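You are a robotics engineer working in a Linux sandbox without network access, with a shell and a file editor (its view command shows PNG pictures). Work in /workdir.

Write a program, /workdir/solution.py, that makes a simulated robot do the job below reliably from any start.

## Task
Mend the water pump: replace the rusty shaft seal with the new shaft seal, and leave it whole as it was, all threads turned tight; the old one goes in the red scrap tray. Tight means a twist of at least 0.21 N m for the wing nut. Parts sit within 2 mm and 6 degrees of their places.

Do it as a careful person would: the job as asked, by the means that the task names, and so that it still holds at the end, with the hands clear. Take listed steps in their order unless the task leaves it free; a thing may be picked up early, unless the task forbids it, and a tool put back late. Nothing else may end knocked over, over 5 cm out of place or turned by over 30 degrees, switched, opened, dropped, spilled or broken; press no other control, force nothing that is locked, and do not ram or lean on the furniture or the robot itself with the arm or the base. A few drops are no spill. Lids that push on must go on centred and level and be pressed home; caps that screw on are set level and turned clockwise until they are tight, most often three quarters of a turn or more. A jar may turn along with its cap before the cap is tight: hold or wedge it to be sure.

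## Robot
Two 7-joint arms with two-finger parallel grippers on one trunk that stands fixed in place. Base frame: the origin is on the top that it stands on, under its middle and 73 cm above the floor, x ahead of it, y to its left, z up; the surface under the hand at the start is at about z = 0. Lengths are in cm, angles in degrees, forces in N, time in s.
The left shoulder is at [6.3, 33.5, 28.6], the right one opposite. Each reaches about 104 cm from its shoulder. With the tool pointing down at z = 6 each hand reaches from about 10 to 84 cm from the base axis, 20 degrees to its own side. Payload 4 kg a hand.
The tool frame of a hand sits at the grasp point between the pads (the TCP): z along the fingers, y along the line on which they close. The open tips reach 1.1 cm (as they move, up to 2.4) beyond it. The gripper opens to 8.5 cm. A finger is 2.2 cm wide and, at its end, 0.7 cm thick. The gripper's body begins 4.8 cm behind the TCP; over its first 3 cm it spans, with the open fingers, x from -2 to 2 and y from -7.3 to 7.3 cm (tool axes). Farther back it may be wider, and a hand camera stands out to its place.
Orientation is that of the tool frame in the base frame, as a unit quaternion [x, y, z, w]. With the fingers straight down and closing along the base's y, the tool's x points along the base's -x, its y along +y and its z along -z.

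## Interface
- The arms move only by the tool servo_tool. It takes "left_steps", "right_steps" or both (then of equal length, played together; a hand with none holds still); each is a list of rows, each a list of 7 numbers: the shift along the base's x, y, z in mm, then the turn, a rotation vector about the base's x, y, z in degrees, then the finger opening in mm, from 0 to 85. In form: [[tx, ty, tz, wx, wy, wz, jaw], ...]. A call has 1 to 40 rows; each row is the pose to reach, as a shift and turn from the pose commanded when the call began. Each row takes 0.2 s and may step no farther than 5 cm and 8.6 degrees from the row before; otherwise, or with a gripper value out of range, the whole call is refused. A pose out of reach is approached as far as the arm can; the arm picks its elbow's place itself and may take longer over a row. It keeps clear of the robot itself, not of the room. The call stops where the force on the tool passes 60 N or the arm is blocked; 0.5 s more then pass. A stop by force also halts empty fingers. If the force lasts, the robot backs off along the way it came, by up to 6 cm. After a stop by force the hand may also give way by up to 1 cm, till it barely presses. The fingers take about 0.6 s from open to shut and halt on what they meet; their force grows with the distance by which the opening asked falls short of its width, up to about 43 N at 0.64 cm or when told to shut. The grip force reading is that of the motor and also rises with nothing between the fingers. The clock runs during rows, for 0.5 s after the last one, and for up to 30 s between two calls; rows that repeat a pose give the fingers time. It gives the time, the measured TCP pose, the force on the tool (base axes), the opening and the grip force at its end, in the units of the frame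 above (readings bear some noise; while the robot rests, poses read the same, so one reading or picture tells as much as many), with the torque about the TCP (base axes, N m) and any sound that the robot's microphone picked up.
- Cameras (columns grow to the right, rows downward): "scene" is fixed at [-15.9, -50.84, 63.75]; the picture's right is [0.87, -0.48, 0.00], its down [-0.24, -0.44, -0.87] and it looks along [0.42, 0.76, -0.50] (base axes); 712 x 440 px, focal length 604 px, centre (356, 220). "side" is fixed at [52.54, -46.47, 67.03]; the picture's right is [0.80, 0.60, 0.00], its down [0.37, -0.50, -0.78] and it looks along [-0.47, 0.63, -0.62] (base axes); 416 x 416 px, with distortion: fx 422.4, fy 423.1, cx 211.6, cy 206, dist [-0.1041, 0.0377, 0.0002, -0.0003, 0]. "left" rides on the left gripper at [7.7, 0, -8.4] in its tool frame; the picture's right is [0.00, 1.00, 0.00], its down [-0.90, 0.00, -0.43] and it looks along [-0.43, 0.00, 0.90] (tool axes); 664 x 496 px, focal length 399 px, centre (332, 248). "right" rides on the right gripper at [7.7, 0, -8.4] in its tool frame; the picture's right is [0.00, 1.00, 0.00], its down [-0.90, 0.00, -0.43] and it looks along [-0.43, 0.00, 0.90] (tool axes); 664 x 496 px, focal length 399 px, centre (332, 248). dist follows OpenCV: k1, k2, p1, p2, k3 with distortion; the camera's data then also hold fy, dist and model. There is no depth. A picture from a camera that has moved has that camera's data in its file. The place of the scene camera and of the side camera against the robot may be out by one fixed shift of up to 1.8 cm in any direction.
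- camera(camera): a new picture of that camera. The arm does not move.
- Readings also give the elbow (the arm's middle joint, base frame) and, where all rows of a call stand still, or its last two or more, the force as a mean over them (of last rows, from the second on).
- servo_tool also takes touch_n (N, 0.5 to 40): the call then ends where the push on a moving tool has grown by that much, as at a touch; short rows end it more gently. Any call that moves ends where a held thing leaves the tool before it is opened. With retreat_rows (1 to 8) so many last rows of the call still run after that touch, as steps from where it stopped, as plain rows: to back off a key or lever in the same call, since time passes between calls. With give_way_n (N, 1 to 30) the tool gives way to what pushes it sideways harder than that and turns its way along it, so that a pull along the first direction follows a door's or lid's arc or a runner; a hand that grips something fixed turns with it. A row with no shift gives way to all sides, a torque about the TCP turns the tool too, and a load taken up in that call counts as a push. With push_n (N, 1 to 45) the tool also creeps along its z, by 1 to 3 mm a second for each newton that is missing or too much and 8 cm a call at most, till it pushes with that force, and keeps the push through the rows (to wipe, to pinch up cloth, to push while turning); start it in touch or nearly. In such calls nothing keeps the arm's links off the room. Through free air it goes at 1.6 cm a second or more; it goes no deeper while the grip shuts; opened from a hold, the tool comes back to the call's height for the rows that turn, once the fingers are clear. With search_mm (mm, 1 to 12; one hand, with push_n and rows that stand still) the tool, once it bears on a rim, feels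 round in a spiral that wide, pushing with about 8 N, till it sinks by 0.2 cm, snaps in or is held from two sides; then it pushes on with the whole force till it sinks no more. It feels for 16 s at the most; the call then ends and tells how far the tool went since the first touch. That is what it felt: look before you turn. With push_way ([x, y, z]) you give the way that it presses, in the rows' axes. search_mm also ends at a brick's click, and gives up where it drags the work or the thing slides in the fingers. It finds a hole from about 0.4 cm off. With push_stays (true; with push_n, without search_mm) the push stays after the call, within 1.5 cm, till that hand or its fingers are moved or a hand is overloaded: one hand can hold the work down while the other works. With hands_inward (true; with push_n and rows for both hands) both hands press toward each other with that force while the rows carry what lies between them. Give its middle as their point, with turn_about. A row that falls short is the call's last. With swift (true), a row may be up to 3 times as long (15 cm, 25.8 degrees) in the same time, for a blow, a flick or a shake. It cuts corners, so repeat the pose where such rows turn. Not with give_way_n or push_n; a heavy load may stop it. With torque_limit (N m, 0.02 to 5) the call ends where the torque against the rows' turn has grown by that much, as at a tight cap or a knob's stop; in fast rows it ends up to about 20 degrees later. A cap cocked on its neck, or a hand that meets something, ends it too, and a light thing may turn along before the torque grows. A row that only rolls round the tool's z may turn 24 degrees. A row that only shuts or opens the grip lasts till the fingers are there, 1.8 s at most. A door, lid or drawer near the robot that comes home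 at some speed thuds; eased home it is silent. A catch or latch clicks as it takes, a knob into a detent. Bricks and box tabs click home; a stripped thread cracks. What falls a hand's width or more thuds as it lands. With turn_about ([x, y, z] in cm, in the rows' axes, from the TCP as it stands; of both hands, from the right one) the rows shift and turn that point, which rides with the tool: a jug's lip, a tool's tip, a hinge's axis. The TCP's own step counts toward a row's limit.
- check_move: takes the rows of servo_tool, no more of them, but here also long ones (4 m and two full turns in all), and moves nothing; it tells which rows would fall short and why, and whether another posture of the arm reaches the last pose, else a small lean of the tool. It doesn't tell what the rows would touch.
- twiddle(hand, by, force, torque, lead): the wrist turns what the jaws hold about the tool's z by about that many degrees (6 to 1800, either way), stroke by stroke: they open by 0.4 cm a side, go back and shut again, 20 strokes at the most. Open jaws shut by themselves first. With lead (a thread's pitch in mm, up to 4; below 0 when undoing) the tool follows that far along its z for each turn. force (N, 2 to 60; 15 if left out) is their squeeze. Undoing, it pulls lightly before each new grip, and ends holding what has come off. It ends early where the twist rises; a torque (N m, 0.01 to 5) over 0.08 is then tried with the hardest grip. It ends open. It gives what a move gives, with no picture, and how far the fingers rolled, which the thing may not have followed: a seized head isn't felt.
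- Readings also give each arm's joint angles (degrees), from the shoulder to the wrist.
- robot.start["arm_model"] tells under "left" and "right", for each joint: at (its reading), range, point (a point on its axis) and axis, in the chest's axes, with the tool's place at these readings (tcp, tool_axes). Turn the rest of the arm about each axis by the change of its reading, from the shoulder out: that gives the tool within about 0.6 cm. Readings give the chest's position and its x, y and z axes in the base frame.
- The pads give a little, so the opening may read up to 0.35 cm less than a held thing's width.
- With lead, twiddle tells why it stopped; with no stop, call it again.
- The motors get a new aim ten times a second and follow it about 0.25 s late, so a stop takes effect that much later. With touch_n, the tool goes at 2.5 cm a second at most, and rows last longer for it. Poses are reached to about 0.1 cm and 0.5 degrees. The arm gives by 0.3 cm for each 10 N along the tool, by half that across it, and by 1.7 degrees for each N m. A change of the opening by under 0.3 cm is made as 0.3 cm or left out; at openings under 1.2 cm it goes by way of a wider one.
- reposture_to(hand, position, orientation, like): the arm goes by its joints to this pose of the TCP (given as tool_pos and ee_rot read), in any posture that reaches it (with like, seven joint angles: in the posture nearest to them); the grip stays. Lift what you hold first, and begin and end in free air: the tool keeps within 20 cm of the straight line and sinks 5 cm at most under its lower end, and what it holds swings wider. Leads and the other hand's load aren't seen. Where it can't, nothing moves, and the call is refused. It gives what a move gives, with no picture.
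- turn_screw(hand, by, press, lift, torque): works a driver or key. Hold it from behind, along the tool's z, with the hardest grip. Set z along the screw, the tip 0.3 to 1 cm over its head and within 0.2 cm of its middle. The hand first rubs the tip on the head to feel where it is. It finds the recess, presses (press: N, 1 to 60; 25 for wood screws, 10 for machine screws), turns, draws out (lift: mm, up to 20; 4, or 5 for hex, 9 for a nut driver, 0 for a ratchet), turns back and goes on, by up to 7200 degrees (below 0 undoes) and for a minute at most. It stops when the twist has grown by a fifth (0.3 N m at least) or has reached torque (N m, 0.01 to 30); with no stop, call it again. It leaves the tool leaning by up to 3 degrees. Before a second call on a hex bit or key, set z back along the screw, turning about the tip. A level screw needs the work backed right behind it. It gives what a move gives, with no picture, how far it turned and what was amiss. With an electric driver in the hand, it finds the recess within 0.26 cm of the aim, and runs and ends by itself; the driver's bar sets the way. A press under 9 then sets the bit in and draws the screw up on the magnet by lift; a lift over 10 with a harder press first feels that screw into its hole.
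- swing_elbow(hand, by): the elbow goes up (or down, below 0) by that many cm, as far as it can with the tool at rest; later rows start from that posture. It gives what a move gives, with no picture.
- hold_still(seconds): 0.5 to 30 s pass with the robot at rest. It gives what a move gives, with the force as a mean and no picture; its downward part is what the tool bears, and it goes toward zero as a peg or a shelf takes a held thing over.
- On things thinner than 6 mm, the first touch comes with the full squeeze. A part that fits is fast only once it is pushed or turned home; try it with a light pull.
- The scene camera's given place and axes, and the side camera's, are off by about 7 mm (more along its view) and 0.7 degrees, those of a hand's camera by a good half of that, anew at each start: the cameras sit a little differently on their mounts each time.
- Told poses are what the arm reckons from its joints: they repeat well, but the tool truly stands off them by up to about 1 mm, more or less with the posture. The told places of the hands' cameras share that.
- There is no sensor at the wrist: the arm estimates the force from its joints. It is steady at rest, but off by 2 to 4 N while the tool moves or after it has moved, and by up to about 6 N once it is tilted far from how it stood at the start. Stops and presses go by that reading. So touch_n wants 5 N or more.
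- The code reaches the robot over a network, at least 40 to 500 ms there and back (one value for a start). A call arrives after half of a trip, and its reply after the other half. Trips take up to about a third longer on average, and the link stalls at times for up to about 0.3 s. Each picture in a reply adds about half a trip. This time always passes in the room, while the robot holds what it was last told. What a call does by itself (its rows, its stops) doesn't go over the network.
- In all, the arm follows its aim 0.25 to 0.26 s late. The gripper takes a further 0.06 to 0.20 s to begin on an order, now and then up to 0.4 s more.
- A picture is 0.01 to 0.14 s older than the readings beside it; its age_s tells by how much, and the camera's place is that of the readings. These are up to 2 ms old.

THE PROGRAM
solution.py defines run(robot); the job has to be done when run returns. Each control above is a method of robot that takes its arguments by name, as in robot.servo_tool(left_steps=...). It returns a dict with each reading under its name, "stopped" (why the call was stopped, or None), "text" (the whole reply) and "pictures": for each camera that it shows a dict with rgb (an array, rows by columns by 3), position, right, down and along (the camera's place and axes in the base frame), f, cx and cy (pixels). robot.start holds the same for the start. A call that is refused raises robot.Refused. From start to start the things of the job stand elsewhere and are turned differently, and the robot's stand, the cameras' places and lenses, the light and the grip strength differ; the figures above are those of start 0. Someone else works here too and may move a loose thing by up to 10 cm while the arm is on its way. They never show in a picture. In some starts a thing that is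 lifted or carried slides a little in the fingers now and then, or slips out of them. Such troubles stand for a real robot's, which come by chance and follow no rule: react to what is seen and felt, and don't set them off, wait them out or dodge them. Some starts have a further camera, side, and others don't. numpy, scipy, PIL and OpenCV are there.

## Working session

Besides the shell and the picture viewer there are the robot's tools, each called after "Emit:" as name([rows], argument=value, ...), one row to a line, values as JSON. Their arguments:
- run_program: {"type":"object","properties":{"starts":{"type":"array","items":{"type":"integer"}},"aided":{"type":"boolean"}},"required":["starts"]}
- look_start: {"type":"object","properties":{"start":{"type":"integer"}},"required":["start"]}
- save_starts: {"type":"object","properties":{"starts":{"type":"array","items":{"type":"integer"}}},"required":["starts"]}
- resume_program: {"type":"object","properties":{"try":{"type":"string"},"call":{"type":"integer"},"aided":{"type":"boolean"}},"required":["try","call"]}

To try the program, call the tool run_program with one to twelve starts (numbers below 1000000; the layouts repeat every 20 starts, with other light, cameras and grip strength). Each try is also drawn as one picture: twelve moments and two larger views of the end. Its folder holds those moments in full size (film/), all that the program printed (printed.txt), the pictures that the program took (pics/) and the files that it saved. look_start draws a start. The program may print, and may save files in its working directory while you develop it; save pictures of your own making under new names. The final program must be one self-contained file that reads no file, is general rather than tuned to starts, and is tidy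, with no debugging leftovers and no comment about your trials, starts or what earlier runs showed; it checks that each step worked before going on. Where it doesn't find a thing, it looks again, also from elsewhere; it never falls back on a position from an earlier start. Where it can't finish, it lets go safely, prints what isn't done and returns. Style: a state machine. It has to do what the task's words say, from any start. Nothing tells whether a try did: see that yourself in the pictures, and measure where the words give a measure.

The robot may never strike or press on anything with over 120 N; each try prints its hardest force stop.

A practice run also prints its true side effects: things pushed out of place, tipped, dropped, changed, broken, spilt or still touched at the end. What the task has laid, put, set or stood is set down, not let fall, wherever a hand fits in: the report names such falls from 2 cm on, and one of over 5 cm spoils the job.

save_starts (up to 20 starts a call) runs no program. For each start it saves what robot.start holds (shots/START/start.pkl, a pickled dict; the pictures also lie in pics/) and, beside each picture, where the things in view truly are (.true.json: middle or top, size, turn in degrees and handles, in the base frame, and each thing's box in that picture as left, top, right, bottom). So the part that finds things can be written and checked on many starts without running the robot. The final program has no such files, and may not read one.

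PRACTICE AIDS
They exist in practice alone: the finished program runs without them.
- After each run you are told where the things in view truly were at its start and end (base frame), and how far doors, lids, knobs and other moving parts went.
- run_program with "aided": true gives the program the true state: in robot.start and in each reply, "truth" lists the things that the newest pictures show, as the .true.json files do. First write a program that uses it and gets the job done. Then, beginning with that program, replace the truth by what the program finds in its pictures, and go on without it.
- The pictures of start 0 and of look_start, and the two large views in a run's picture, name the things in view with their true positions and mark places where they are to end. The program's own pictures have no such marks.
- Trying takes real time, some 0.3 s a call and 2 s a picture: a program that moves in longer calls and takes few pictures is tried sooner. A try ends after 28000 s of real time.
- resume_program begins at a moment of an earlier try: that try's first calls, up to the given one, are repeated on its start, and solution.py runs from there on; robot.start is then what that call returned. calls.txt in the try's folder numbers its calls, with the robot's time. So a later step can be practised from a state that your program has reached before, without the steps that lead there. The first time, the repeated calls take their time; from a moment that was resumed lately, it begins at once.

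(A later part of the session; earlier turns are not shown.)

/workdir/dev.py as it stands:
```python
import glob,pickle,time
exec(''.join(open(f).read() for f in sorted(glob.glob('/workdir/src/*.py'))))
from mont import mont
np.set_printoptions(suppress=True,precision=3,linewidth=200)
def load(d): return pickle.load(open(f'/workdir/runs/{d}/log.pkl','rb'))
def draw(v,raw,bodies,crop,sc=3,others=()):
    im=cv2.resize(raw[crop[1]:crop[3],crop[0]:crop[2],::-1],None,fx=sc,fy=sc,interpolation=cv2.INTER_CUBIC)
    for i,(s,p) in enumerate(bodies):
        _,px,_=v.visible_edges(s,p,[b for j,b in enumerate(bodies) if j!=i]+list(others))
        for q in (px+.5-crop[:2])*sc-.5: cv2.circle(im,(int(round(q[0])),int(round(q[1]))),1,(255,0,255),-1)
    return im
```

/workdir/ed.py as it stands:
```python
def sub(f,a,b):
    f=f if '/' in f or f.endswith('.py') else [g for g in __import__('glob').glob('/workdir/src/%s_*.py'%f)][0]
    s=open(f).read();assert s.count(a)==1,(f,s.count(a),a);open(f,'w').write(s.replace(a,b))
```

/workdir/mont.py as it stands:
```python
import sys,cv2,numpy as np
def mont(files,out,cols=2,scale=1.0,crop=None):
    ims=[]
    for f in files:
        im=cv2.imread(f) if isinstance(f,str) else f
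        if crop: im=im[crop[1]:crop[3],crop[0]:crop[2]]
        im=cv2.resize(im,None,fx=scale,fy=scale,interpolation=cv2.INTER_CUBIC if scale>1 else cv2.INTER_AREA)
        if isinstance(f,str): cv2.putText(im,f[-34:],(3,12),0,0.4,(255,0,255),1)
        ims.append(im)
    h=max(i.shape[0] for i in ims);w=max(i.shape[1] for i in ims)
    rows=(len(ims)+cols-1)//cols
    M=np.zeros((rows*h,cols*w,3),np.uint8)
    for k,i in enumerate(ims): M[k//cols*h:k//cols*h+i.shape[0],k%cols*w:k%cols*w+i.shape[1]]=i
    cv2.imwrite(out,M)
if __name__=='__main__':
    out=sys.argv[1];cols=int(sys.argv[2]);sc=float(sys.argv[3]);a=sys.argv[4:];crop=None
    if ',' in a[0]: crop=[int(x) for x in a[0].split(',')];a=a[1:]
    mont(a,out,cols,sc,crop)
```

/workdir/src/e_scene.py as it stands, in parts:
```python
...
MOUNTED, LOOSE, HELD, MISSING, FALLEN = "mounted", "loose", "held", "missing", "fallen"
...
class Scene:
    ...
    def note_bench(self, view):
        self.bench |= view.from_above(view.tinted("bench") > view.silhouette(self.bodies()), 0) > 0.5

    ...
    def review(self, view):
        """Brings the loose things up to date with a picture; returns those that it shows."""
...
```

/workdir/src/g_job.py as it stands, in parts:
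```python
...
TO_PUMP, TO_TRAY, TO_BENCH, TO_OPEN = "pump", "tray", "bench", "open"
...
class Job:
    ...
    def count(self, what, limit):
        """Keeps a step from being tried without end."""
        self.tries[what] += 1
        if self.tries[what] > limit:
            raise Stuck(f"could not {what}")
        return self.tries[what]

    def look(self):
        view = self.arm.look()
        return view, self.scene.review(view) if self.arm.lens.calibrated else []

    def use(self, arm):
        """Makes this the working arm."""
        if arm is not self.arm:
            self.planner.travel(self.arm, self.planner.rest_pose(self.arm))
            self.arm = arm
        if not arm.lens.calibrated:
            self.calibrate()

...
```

```bash
cd /workdir && cat harness.py build.py mk.sh odd.py pl.sh && sed -n 45,62p src/c_view.py
```

```text
# ======== dev harness (not part of the final program)
import pickle as _pk, time as _tm, traceback as _tb, base64 as _b64, zlib as _zl, io as _io
np.set_printoptions(suppress=True,precision=2,linewidth=200)
CFG=dict(stop=None,snap=None,hook=None)
_S=dict(n=0,t=0,log=[],snaps={},truth=None,pic=0,last=None)
def _fp(p): return 'None' if p is None else '(%.2f %.2f %.2f y%.1f l%.1f)'%(*p.t,wrap(p.yaw),p.lean)
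class _Proxy:
    def __init__(s,robot): s._r=robot;s.start=robot.start;s.Refused=robot.Refused
    def __getattr__(s,name):
        def call(**k):
            _S['n']+=1
            try: r=getattr(s._r,name)(**k)
            except s.Refused as e:
                _S['log'].append((name,k,str(e)));print('   !! refused',name,str(e)[:300]);raise
            q={a:b for a,b in r.items() if a!='pictures'};q['pictures']={c:{a:b for a,b in p.items() if a!='rgb'} for c,p in (r.get('pictures') or {}).items()}
            _S['log'].append((name,k,q));_S['t']=r.get('t',_S['t'])
            if name=='camera': _S['truth']=r.get('truth');_S['pic']+=1
            else:
                ex=[l for l in r['text'].split('\n') if l and not l.startswith(('t:','left_','right_','chest')) and 'allow a turn' not in l and 'changed by as much as was asked' not in l]
                if ex: print('   >> #%d'%_S['n'],name,' | '.join(ex)[:330])
            return r
        return call
class _P(_pk.Pickler):
    def persistent_id(s,o):
        if isinstance(o,_Proxy): return ('robot',)
        if isinstance(o,View): return ('none',)
        if isinstance(o,Kind): return ('kind',[k for k,v in KINDS.items() if v is o][0])
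        if isinstance(o,type) and globals().get(o.__name__) is o and o.__name__!='Counter': return ('cls',o.__name__)
        if isinstance(o,np.ndarray) and o.ndim==3: return ('none',)
def _dump(job):
    f=_io.BytesIO();_P(f).dump(job);return _zl.compress(f.getvalue())
def _undump(b,robot):
    class U(_pk.Unpickler):
        def persistent_load(s,i): return {'robot':lambda:robot,'none':lambda:None,'kind':lambda:KINDS[i[1]],'cls':lambda:globals()[i[1]]}[i[0]]()
    job=U(_io.BytesIO(_zl.decompress(b))).load();job.overviews=[];return job
_TN={'cover':'cover','impeller':'impeller','rusty seal':'rusty','new seal':'new shaft','scrap tray':'tray'}
def _true(thing):
    T=[t for t in _S['truth'] or [] if _TN.get(thing.name,'nut') in t['name'] and 'centre' in t]
    if not T or thing.pose is None: return ''
    c=thing.pose((thing.kind.shape.low+thing.kind.shape.high)/2);t=min(T,key=lambda t:np.linalg.norm(c-t['centre']))
    return 'err %s ty%.0f tl%s'%(c-t['centre'],wrap(t['yaw']+90),t['tilt'])
def _wrap(cls,name,before=None,after=None):
    f=getattr(cls,name)
    def g(*a,**k):
        m=before(*a,**k) if before else None
        r=f(*a,**k)
        if after: after(r,m,*a,**k)
        return r
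    g.__name__=name;setattr(cls,name,g)
class _Stop(BaseException): pass
def _state(name):
    def before(job):
        print('[%s] #%d t%.0f cpu%.0f'%(name,_S['n'],_S['t'],_tm.process_time()),job.arm.side,job.thing and job.thing.name,job.target,_fp(job.arm.pose),'w%.2f'%job.arm.width)
        _S['snaps'].setdefault(_S['n'],(name,_S['pic'],_dump(job)))
        if CFG['stop'] and CFG['stop'](name,job): raise _Stop()
    _wrap(Job,name,before)
import inspect as _in
for _n in STATES: _state(_n)
def _rv(shown,m,scene,view,*a):
    for t,(st,p) in zip(scene.things,m):
        if t.state!=st or (p is not None and np.linalg.norm(p.t-t.pose.t)>.25): print('   pic%d review'%(_S['pic']-1),t.name,st,'->',t.state,_fp(t.pose),'s%.2f'%view.score(t.kind,t.pose,scene.bodies(t)),_true(t))
_wrap(Scene,'review',lambda s,*a:[(t.state,t.pose) for t in s.things],_rv)
_wrap(Scene,'inspect',None,lambda r,m,s,v,t:print('   pic%d inspect'%(_S['pic']-1),t.name,_fp(t.pose),'s%.2f'%v.score(t.kind,t.pose,s.bodies(t)),_true(t)))
_wrap(Job,'check_hold',lambda j,v:v.tool@j.grasp.inverse(),lambda r,m,j,v:print('   pic%d hold'%(_S['pic']-1),r,_fp(j.thing.pose),'slid',(j.thing.middle-m(j.thing.kind.middle))@v.tool.R,spin_of(j.thing.pose.R@m.R.T)@v.tool.R,'s%.2f'%v.score(j.thing.kind,j.thing.pose,j.scene.bodies(j.thing)),_true(j.thing)))
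_wrap(Job,'calibrate',None,lambda r,m,j:print('   calibrated',j.arm.side,_fp(j.scene.pump),j.arm.lens.error.t,spin_of(j.arm.lens.error.R),'leaflet',_fp(j.scene.leaflet)))
_wrap(Arm,'feel',None,lambda r,m,a,z,f:r>.01 and print('   feel short %.2f at z %.2f'%(r,a.pose.t[2]),a.reading('contact_force')))
_wrap(Job,'drive',None,lambda r,m,j,a,**k:(j.arm.squeeze>2.5 or abs(r)>1) and print('   drive %.0f left %.0f g%.1f'%(a,r,j.arm.squeeze),j.arm.reading('torque')[2],j.arm.reading('contact_force')))
def run(robot):
    robot=_Proxy(robot)
    try:
        if CFG['snap']:
            name,_,b=_pk.loads(_b64.b64decode(CFG['snap']));job=_undump(b,robot);state=getattr(job,name)
        else: job=Job(robot);state=None
        if CFG['hook']: state=CFG['hook'](job) or state
        if state: job.survey=state
        job.run()
    except _Stop: print('dev stop')
    except Exception: print(_tb.format_exc())
    finally:
        if not CFG.get('offline'):
            _pk.dump(dict(start={k:v for k,v in robot.start.items() if k!='pictures'},log=_S['log'],snaps=_S['snaps']),open('log.pkl','wb'));print('\n'*2000)
"""build.py final | dev [extra.py ...] [@run:call]"""
import sys,glob,re,pickle,base64
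def source(): return ''.join(open(f).read() for f in sorted(glob.glob('/workdir/src/*.py')))
def dev_source():
    s=source();job=s[s.index('class Job'):]
    names=re.findall(r'    def (\w+)\(self\):',job)
    states=[n for n in names if re.search(r'self\.%s\b(?!\()'%n,job)]
    return s+'\nSTATES=%r\n'%states+open('/workdir/harness.py').read()
if __name__=='__main__':
    s=source() if sys.argv[1]=='final' else dev_source()
    for a in sys.argv[2:]:
        if a[0]=='@':
            run,n=a[1:].split(':');s+="\nCFG['snap']=%r\n"%base64.b64encode(pickle.dumps(pickle.load(open(f'/workdir/runs/{run}/log.pkl','rb'))['snaps'][int(n)]))
        else: s+='\n'+(open(a).read() if a.endswith('.py') else a)+'\n'
    open('/workdir/solution.py','w').write(s);exec(s,{'__name__':'x'});print(len(s.split('\n')),'lines')
python3 mock.py 0 1 2 3 4 5 6 7 8 9 > /tmp/m1 2>&1 & python3 mock.py 10 11 12 13 14 15 16 17 18 19 > /tmp/m2 2>&1; wait; cat /tmp/m1 /tmp/m2 | tr '\n' '~' | sed 's/The [a-z]* wing nut took a twist of 0.50 N m.~//g; s/The pump is mended.~/OK/g' | tr '~' '\n' | sed 's/array//g; s/fir>b.*rus>t/rus>t/; s/imp>p.* t\([0-9]* cpu\)/ t\1/' | cut -c1-200
import sys,re,glob,os
num=lambda s:[float(x) for x in re.findall(r'-?\d+\.?\d*',s)]
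for d in sorted(sum((glob.glob(f'/workdir/runs/{a}') for a in sys.argv[1:]),[]),key=lambda d:num(d)):
    T=[l for l in open(d+'/printed.txt').read().split('\n') if l];st='';o=[];tw=[];seen={}
    for l in T:
        l=l.replace('; the commanded pose is now the measured one','').replace(' wing nut',' nut').replace('servo_tool ','').replace('the left tool went since the first touch','went').strip();show=True
        if l[0]=='[':
            st=l.split()[0]+l.split()[1];show=l.startswith(('[search','[let_go'))
            l=l.split('(')[0]
        elif 'took a twist' in l: tw+=num(l);show=False
        elif ' hold ' in l:
            a=num(l.split('slid')[1]);show='False' in l or max(map(abs,a[:3]))>.16 or max(map(abs,a[3:5]))>1.5 or a[6]<.6 or len(a)>11 and (a[11]>2 or max(map(abs,a[7:10]))>.17)
            l=re.sub(r'\(.*?\) ','',l)
        elif ' inspect ' in l: a=num(l.split(')')[1]);show=a[0]<.55 or max(map(abs,a[1:4]),default=0)>.19
        elif l.startswith('feel'): show=num(l)[0]>1.0 and not (1.35<num(l)[0]<1.65 and num(l)[1]<14)
        elif l.startswith('drive'): show=abs(num(l)[1])>2 and 'undo' not in st or num(l)[2]>19
        elif l.startswith(('calibrated','The pump is m')) or 'survey' in st and 'missing -> loose' in l or 'undo' in st and 'held thing' in l: show=False
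        if show: o.append('   '+st+' '+re.sub(' +',' ',l)[:150])
    print(os.path.basename(d),tw,T[-1][:60]);[print(x) for x in o[:int(os.environ.get("N",14))]]
#!/bin/bash
# compact log
grep . runs/$1/printed.txt | grep -v '^\[\(choose\|plan\)\]' | sed -e 's/; the commanded pose is now the measured one//; s/servo_tool //; s/ cpu[0-9]*//; s/ wing nut/ nut/; s/ l180.0//; s/ (left hand)//; s/the left tool went since the first touch/went/' | cut -c1-${2:-170}
    """What is known of a hand camera: its true place and how it shows the bench."""

    def __init__(self):
        self.error = Pose()
        self.offset = np.zeros(3)
        self.calibrated = False
        self.bench = None


class View:
    """A picture of a hand camera, with the place it was taken from."""

    def __init__(self, picture, tcp, width, lens):
        self.rgb = cv2.GaussianBlur(np.asarray(picture["rgb"], np.float32), (0, 0), 0.8)
        self.size = np.array(self.rgb.shape[1::-1])
        self.f = picture["f"]
        self.centre = np.array([picture["cx"], picture["cy"]]) - 0.5
        axes = np.c_[picture["right"], picture["down"], picture["along"]]
```

```bash
cd /workdir && cat replay.py mock.py mc.py; ls runs | tail -20
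```

```text
"""replay.py run [run...]: runs the present source on a recorded log, as long as the calls agree"""
import os;os.environ['OMP_NUM_THREADS']=os.environ['OPENBLAS_NUM_THREADS']='1'
import sys,pickle,glob,time,build
from mont import mont
exec(build.dev_source());CFG['offline']=True
class Replay:
    class Refused(Exception): pass
    def __init__(s,d,n=0):
        s.d=pickle.load(open(f'/workdir/runs/{d}/log.pkl','rb'));s.log=s.d['log'];s.n=n
        s.files=[f for f in sorted(glob.glob(f'/workdir/runs/{d}/pics/*.png'),key=lambda f:int(os.path.basename(f).split('_')[0])) if '/000_' not in f]
        s.start=next((r for k,a,r in s.log[:n][::-1] if k not in('camera','check_move') and isinstance(r,dict)),s.d['start'])
    def __getattr__(s,name):
        def call(**k):
            if s.n>=len(s.log) or s.log[s.n][0]!=name: print('replay ends at',s.n,name);raise _Stop()
            r=s.log[s.n][2];s.n+=1
            if isinstance(r,str): raise s.Refused(r)
            if name=='camera':
                s.file=s.files[sum(l[0]=='camera' for l in s.log[:s.n])-1];s.raw=r['pictures'][k['camera']]['rgb']=cv2.imread(s.file)[...,::-1]
            return r
        return call
def at(d,n):
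    """job at the snapshot n"""
    r=Replay(d,n);name,pic,b=r.d['snaps'][n];_S['n']=n;_S['pic']=pic;j=_undump(b,_Proxy(r));j.rep=r;return j,name
def next_view(j,skip=0):
    r=j.rep
    for _ in range(skip+1):
        while r.log[r.n][0]!='camera':
            if isinstance(r.log[r.n][2],dict) and r.log[r.n][0]!='check_move':
                for a in j.arms: a.reply=r.log[r.n][2]
            r.n+=1
        v=[a for a in j.arms if a.side==r.log[r.n][1]['camera']][0].look()
    v.raw=r.raw;v.file=r.file;return v
def draw(v,bodies,others=(),sc=3,half=70):
    c=v.project(bodies[0][1].t).astype(int);x0,y0=np.clip(c-half,0,v.size-2*half)
    im=cv2.resize(v.raw[y0:y0+2*half,x0:x0+2*half,::-1],None,fx=sc,fy=sc,interpolation=cv2.INTER_CUBIC)
    for q in (v.visible_edges(bodies,list(others))[1]+.5-(x0,y0))*sc-.5: cv2.circle(im,(int(round(q[0])),int(round(q[1]))),1,(255,0,255),-1)
    return im
__all__=[k for k in globals() if not k.startswith('__')]
if __name__=='__main__':
    for d in sys.argv[1:]:
        print('=====',d);_S.update(n=0,pic=0)
        if ':' in d:
            j,name=at(d.split(':')[0],int(d.split(':')[1]));j.survey=getattr(j,name)
            try: j.run()
            except _Stop: pass
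        else: run(Replay(d))
import os;os.environ['OMP_NUM_THREADS']=os.environ['OPENBLAS_NUM_THREADS']='1'
from dev import *
import json,sys
def layout(s):
    T=json.load(open('/workdir/layouts.json'))[str(s)];T.setdefault('red scrap tray',dict(centre=[30,12],yaw=20));return T
class Robot:
    class Refused(Exception): pass
    def __init__(s):
        s.p={'left':tool_pose((35,13,44),0),'right':tool_pose((33,-17,43),0)};s.w={'left':8.5,'right':8.5};s.t=0;s.g=0;s.start=s.r()
    def r(s,stopped=None):
        d=dict(stopped=stopped,t=s.t,text='')
        for h in s.p: d.update({h+'_tool_pos':s.p[h].t,h+'_ee_rot':Rotation.from_matrix(s.p[h].R).as_quat(),h+'_width':s.w[h],h+'_grasp_force':s.g})
        return d
    def reposture_to(s,hand,position,orientation,like):
        s.p[hand]=Pose(position,Rotation.from_quat(orientation).as_matrix());s.t+=1.5;return s.r()
    def hold_still(s,seconds): return {**s.r(),'left_torque':[0,0,.5*(s.w['left']<2)]}
    def check_move(s,**k): return {'text':'every row is in reach'}
    def servo_tool(s,**k):
        h='left' if 'left_steps' in k else 'right';rows=np.array(k[h+'_steps']);assert 1<=len(rows)<=40
        d=np.diff(np.vstack([np.zeros(7),rows]),axis=0);assert np.linalg.norm(d[:,:3],axis=1).max()<=50
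        R=[np.eye(3)]+[spin(r[3:6]) for r in rows];a=max(np.linalg.norm(spin_of(x@y.T)) for x,y in zip(R,R[1:]))
        assert a<=8.6 or (a<24 and abs(rows[:,3:5]).max()==0),a
        p=s.p[h];s.p[h]=Pose(p.t+rows[-1,:3]/10,R[-1]@p.R);s.t+=.2*len(rows)+.8;j=s.job
        s.w[h]=rows[-1,6]/10 or j.grasp.width;f=sys._getframe();names=[]
        while f: names.append(f.f_code.co_name);f=f.f_back
        s.g=s.g+.5 if 'tighten' in names else 0
        if 'touch_n' in k and j.thing.state==HELD and rows[-1,2]<0: s.p[h]=s.p[h].at_height((j.goal@j.grasp).t[2]);return s.r('touch')
        return s.r()
class FV:
    def __init__(s,arm): s.tool=arm.pose;s.pose=arm.pose@CAMERA_MOUNT
Arm.look=lambda a:FV(a)
Scene.review=lambda s,v,*a:s.those(LOOSE)
Scene.refit_pump=lambda *a:None
def _i(s,v,t): t.pose=t.pose.at_height(min(t.pose.t[2],14.7));return 14.1 if sys._getframe(2).f_code.co_name=='tighten' else t.pose.t[2]
Scene.inspect=_i
Job.check_hold=lambda j,v:True
Job.calibrate=lambda j:setattr(j.arm.lens,'calibrated',True)
_rel=Job.release
def rel(j,p,st):
    t=j.goal@j.grasp;j.trace.append('%s>%s(%s %.0f,%.0f y%.0f t%.0f)'%(j.thing.name[:3],j.target[0],j.arm.side[0],*j.goal.t[:2],wrap(t.yaw),180-t.lean));_rel(j,j.goal if j.target==TO_OPEN else p,LOOSE if st==FALLEN else st)
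Job.release=rel
def make(s):
    T=layout(s);r=Robot();j=r.job=Job(r);sc=j.scene;j.trace=[]
    c=T['pump cover']['centre'];sc.place_pump(upright(round(c[0]+1.2),c[1]))
    t=T['leaflet'];sc.leaflet=upright(*t['centre'][:2],0,t['yaw']+90)@Pose((-9.3,0,0))
    t=T['red scrap tray'];sc.tray.pose=upright(*t['centre'][:2],0,t['yaw']);sc.tray.state=LOOSE
    t=T.get('new shaft seal',{'centre':[30,-28]});sc.new_seal.pose=upright(*t['centre'][:2]);sc.new_seal.state=LOOSE
    sc.bench=(abs(MAP[...,1])<47)&(MAP[...,0]>2)&(MAP[...,0]<42)
    j.arm=j.main_arm=min(j.arms,key=lambda arm:abs(apart(arm.shoulder,sc.pump.t)-48));j.arm.lens.calibrated=True
    j.survey=j.choose
    return j
if __name__=='__main__':
    for s in map(int,sys.argv[1:]):
        j=make(s);t=time.time();sc=j.scene
        print(s,sc.pump.t[:2],sc.new_seal.pose.t[:2],[np.round(j.planner.sweep(j.arm,n) or 0) for n in sc.nuts],end=' ')
        j.run();print('   ',' '.join(j.trace),'t%.0f cpu%.0f'%(j.robot.t,time.time()-t))
"""mc.py first last: fallen things, kinematic test"""
from mock import *
import io,contextlib
def case(seed):
    g=np.random.default_rng(seed);j=make(seed%20);sc=j.scene
    name,lean=[('nut',92),('nut',92),('nut',110),('nut',25),('nut',0),('new_seal',90),('new_seal',0),('old_seal',90),('impeller',180),('impeller',138),('impeller',8),('cover',90),('cover',180 if seed<30 else 0),('cover',137),('cover',6)][g.integers(15)]
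    th=sc.nuts[0] if name=='nut' else getattr(sc,name)
    class Done(Exception): pass
    ch=j.choose;phase=[0]
    def choose():
        nxt=ch()
        if phase[0]==0 and j.thing is th and nxt==j.plan:
            phase[0]=1;j.trace.clear();th.state=HELD
            while 1:
                a=g.uniform(0,6.28);p=sc.pump((0,0,0))+g.uniform(6,20)*np.array([np.cos(a),np.sin(a),0])
                spin_=g.uniform(-20,20) if name=='nut' and lean>60 else g.uniform(0,360)
                if name=='cover' and lean==90: spin_=g.choice([0,20,-20,135,-135])
                pose=upright(*p[:2],sc.floor(th,p),g.uniform(0,360))@th.kind.grounded(turn('y',lean)@turn('z',spin_))
                if distance_to(sc.bodies(th),pose(th.kind.shape.corners),1).min()>-.01: break
            th.pose,th.state=pose,LOOSE;j.info='%s l%d at %s (pump%+.0f%+.0f)'%(name,lean,p[:2].round(),*(p-sc.pump.t)[:2]);j.t0=time.time();return choose
        if phase[0]==1:
            if name=='old_seal':
                if sc.scrapped(): raise Done()
            elif not th.astray:
                j.thing,j.target=th,TO_PUMP
                if th.state==MOUNTED: raise Done()
                if name=='impeller' or name=='cover': sc.old_seal.state=MISSING
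                return j.plan
        return nxt
    j.choose=j.survey=choose;o=io.StringIO()
    with contextlib.redirect_stdout(o):
        try: j.run();ok='FAIL'
        except Done: ok='ok'
    msgs=Counter(l[:60] for l in o.getvalue().split('\n') if l and not l.startswith('Not done'))
    print(seed,ok,getattr(j,'info','?'),' '.join(t[3:] for t in j.trace)[:130],'cpu%.0f'%(time.time()-getattr(j,'t0',0)),dict(msgs) or '',flush=True)
    return j
if __name__=='__main__':
    a=sys.argv[1:]
    for s in (range(*map(int,a[0].split(':'))) if ':' in a[0] else map(int,a)): case(s)
017_start17
017_start19
017_start3
017_start4
017_start5
017_start8
017_start9
018_start1004
018_start101
018_start127
018_start20011
018_start22
018_start300009
018_start33
018_start5005
018_start55
018_start76
018_start777777
018_start98
019_start3
```

```bash
cd /workdir && cat ed.py
python3 - <<'E'
from ed import sub
sub('g','''                if self.grasp:
                    self.use(arm)
''','''                if self.grasp:
                    if self.target == TO_OPEN:
                        self.count(f"stand the {thing.name} up", 5)
                    self.use(arm)
''')
sub('g','''        view = self.arm.look()
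        return view, self.scene.review(view) if self.arm.lens.calibrated else []
''','''        view = self.arm.look()
        if self.arm.lens.calibrated:
            self.scene.review(view)
        return view
''')
sub('g','self.look()[0]','self.look()')
sub('g','view, _ = self.look()','view = self.look()')
sub('e','''"""Brings the loose things up to date with a picture; returns those that it shows."""''','''"""Brings the loose things up to date with a picture."""''')
sub('e','''                    thing.pose, thing.state = pose, LOOSE
                    shown.append(thing)
        self.note_bench(view)
        return shown
''','''                    thing.pose, thing.state = pose, LOOSE
        self.note_bench(view)
''')
sub('d','''FINGER_BALLS = 24''','''FINGER_BALLS = 24''')
E
time bash mk.sh; python3 build.py dev
```

```text
def sub(f,a,b):
    f=f if '/' in f or f.endswith('.py') else [g for g in __import__('glob').glob('/workdir/src/%s_*.py'%f)][0]
    s=open(f).read();assert s.count(a)==1,(f,s.count(a),a);open(f,'w').write(s.replace(a,b))
0 [24. -7.] [28.1  5.7] [([ 14., 209.]), ([ 20., 215.])] OK    rus>t(l 24,16 y110 t5) new>p(l 24,-7 y92 t0)  t861 cpu7
1 [24. -7.] [31.9  9.5] [([ 14., 209.]), ([ 20., 215.])] OK    rus>t(l 14,12 y90 t5) new>p(l 24,-7 y100 t0)  t848 cpu6
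2 [ 29. -12.] [12.9 -2.7] [([ 17., 212.]), ([ 22., 217.])] OK    rus>t(l 33,19 y138 t0) new>p(l 29,-12 y58 t0)  t863 cpu4
3 [29. -2.] [ 23.5 -17.7] [([ 22., 217.]), ([ 30., 225.])] OK    rus>t(l 24,18 y118 t5) new>p(l 29,-2 y58 t0)  t860 cpu6
4 [24. -7.] [30.5  4. ] [([ 14., 209.]), ([ 20., 215.])] OK    rus>t(l 15,10 y90 t5) new>p(l 24,-7 y-125 t0)  t851 cpu6
5 [ 24. -12.] [29.1 -1.1] [([ 12., 207.]), ([ 17., 212.])] OK    rus>t(l 18,17 y110 t10) new>p(l 24,-12 y-118 t0)  t861 cpu8
6 [ 19. -17.] [ 14.9 -25.6] [([  5., 200.]), ([  9., 204.])] OK    rus>t(l 17,3 y98 t0) new>p(l 19,-17 y-122 t0)  t929 cpu12
7 [ 19. -17.] [  4.  -16.1] [([  5., 200.]), ([  9., 204.])] OK    rus>t(l 13,11 y98 t5) new>p(l 19,-17 y68 t0)  t869 cpu6
8 [24. -7.] [27.   6.3] [([ 14., 209.]), ([ 20., 215.])] OK    rus>t(l 11,14 y110 t10) new>p(l 24,-7 y100 t0)  t860 cpu7
9 [ 29. -12.] [16.  10.6] [([ 17., 212.]), ([ 22., 217.])] OK    rus>t(l 34,9 y95 t0) new>p(l 29,-12 y75 t5)  t856 cpu5
10 [29. -7.] [33.6  7.5] [([ 19., 214.]), ([ 26., 221.])] OK    rus>t(l 14,10 y-10 t5) new>p(l 29,-7 y92 t0)  t853 cpu6
11 [ 29. -12.] [ 27.2 -27. ] [([ 17., 212.]), ([ 22., 217.])] OK    rus>t(l 17,12 y-15 t5) new>p(l 29,-12 y55 t0)  t874 cpu6
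12 [ 24. -17.] [ 33.1 -28.4] [([ 10., 205.]), ([ 14., 209.])] OK    rus>t(l 24,4 y118 t0) new>p(l 24,-17 y112 t0)  t862 cpu4
13 [ 24. -12.] [ 25.2 -25.6] [([ 12., 207.]), ([ 17., 212.])] OK    rus>t(l 21,7 y98 t0) new>p(l 24,-12 y60 t0)  t868 cpu4
14 [24. -7.] [31.7  8. ] [([ 14., 209.]), ([ 20., 215.])] OK    rus>t(l 35,22 y-65 t0) new>p(l 24,-7 y-122 t0)  t847 cpu4
15 [ 29. -17.] [ 29.5 -29.5] [([ 15., 210.]), ([ 20., 215.])] OK    rus>t(l 23,9 y118 t0) new>p(l 29,-17 y60 t0)  t870 cpu4
16 [ 29. -12.] [37.9 -6.4] [([ 17., 212.]), ([ 22., 217.])] OK    rus>t(l 30,10 y-63 t0) new>p(l 29,-12 y-125 t0)  t855 cpu4
17 [ 29. -12.] [ 14.3 -14.8] [([ 17., 212.]), ([ 22., 217.])] OK    rus>t(l 30,12 y118 t0) new>p(l 29,-12 y60 t0)  t866 cpu4
18 [ 29. -17.] [18.2 -6.4] [([ 15., 210.]), ([ 20., 215.])] OK    rus>t(l 30,12 y102 t0) new>p(l 29,-17 y-52 t0)  t862 cpu4
19 [ 19. -12.] [  6.  -16.3] [([  7., 202.]), ([ 10., 205.])] OK    rus>t(l 30,12 y122 t0) new>p(l 19,-12 y55 t0)  t865 cpu5
1791 lines
real	1m8.454s
user	1m52.728s
sys	0m0.124s
```

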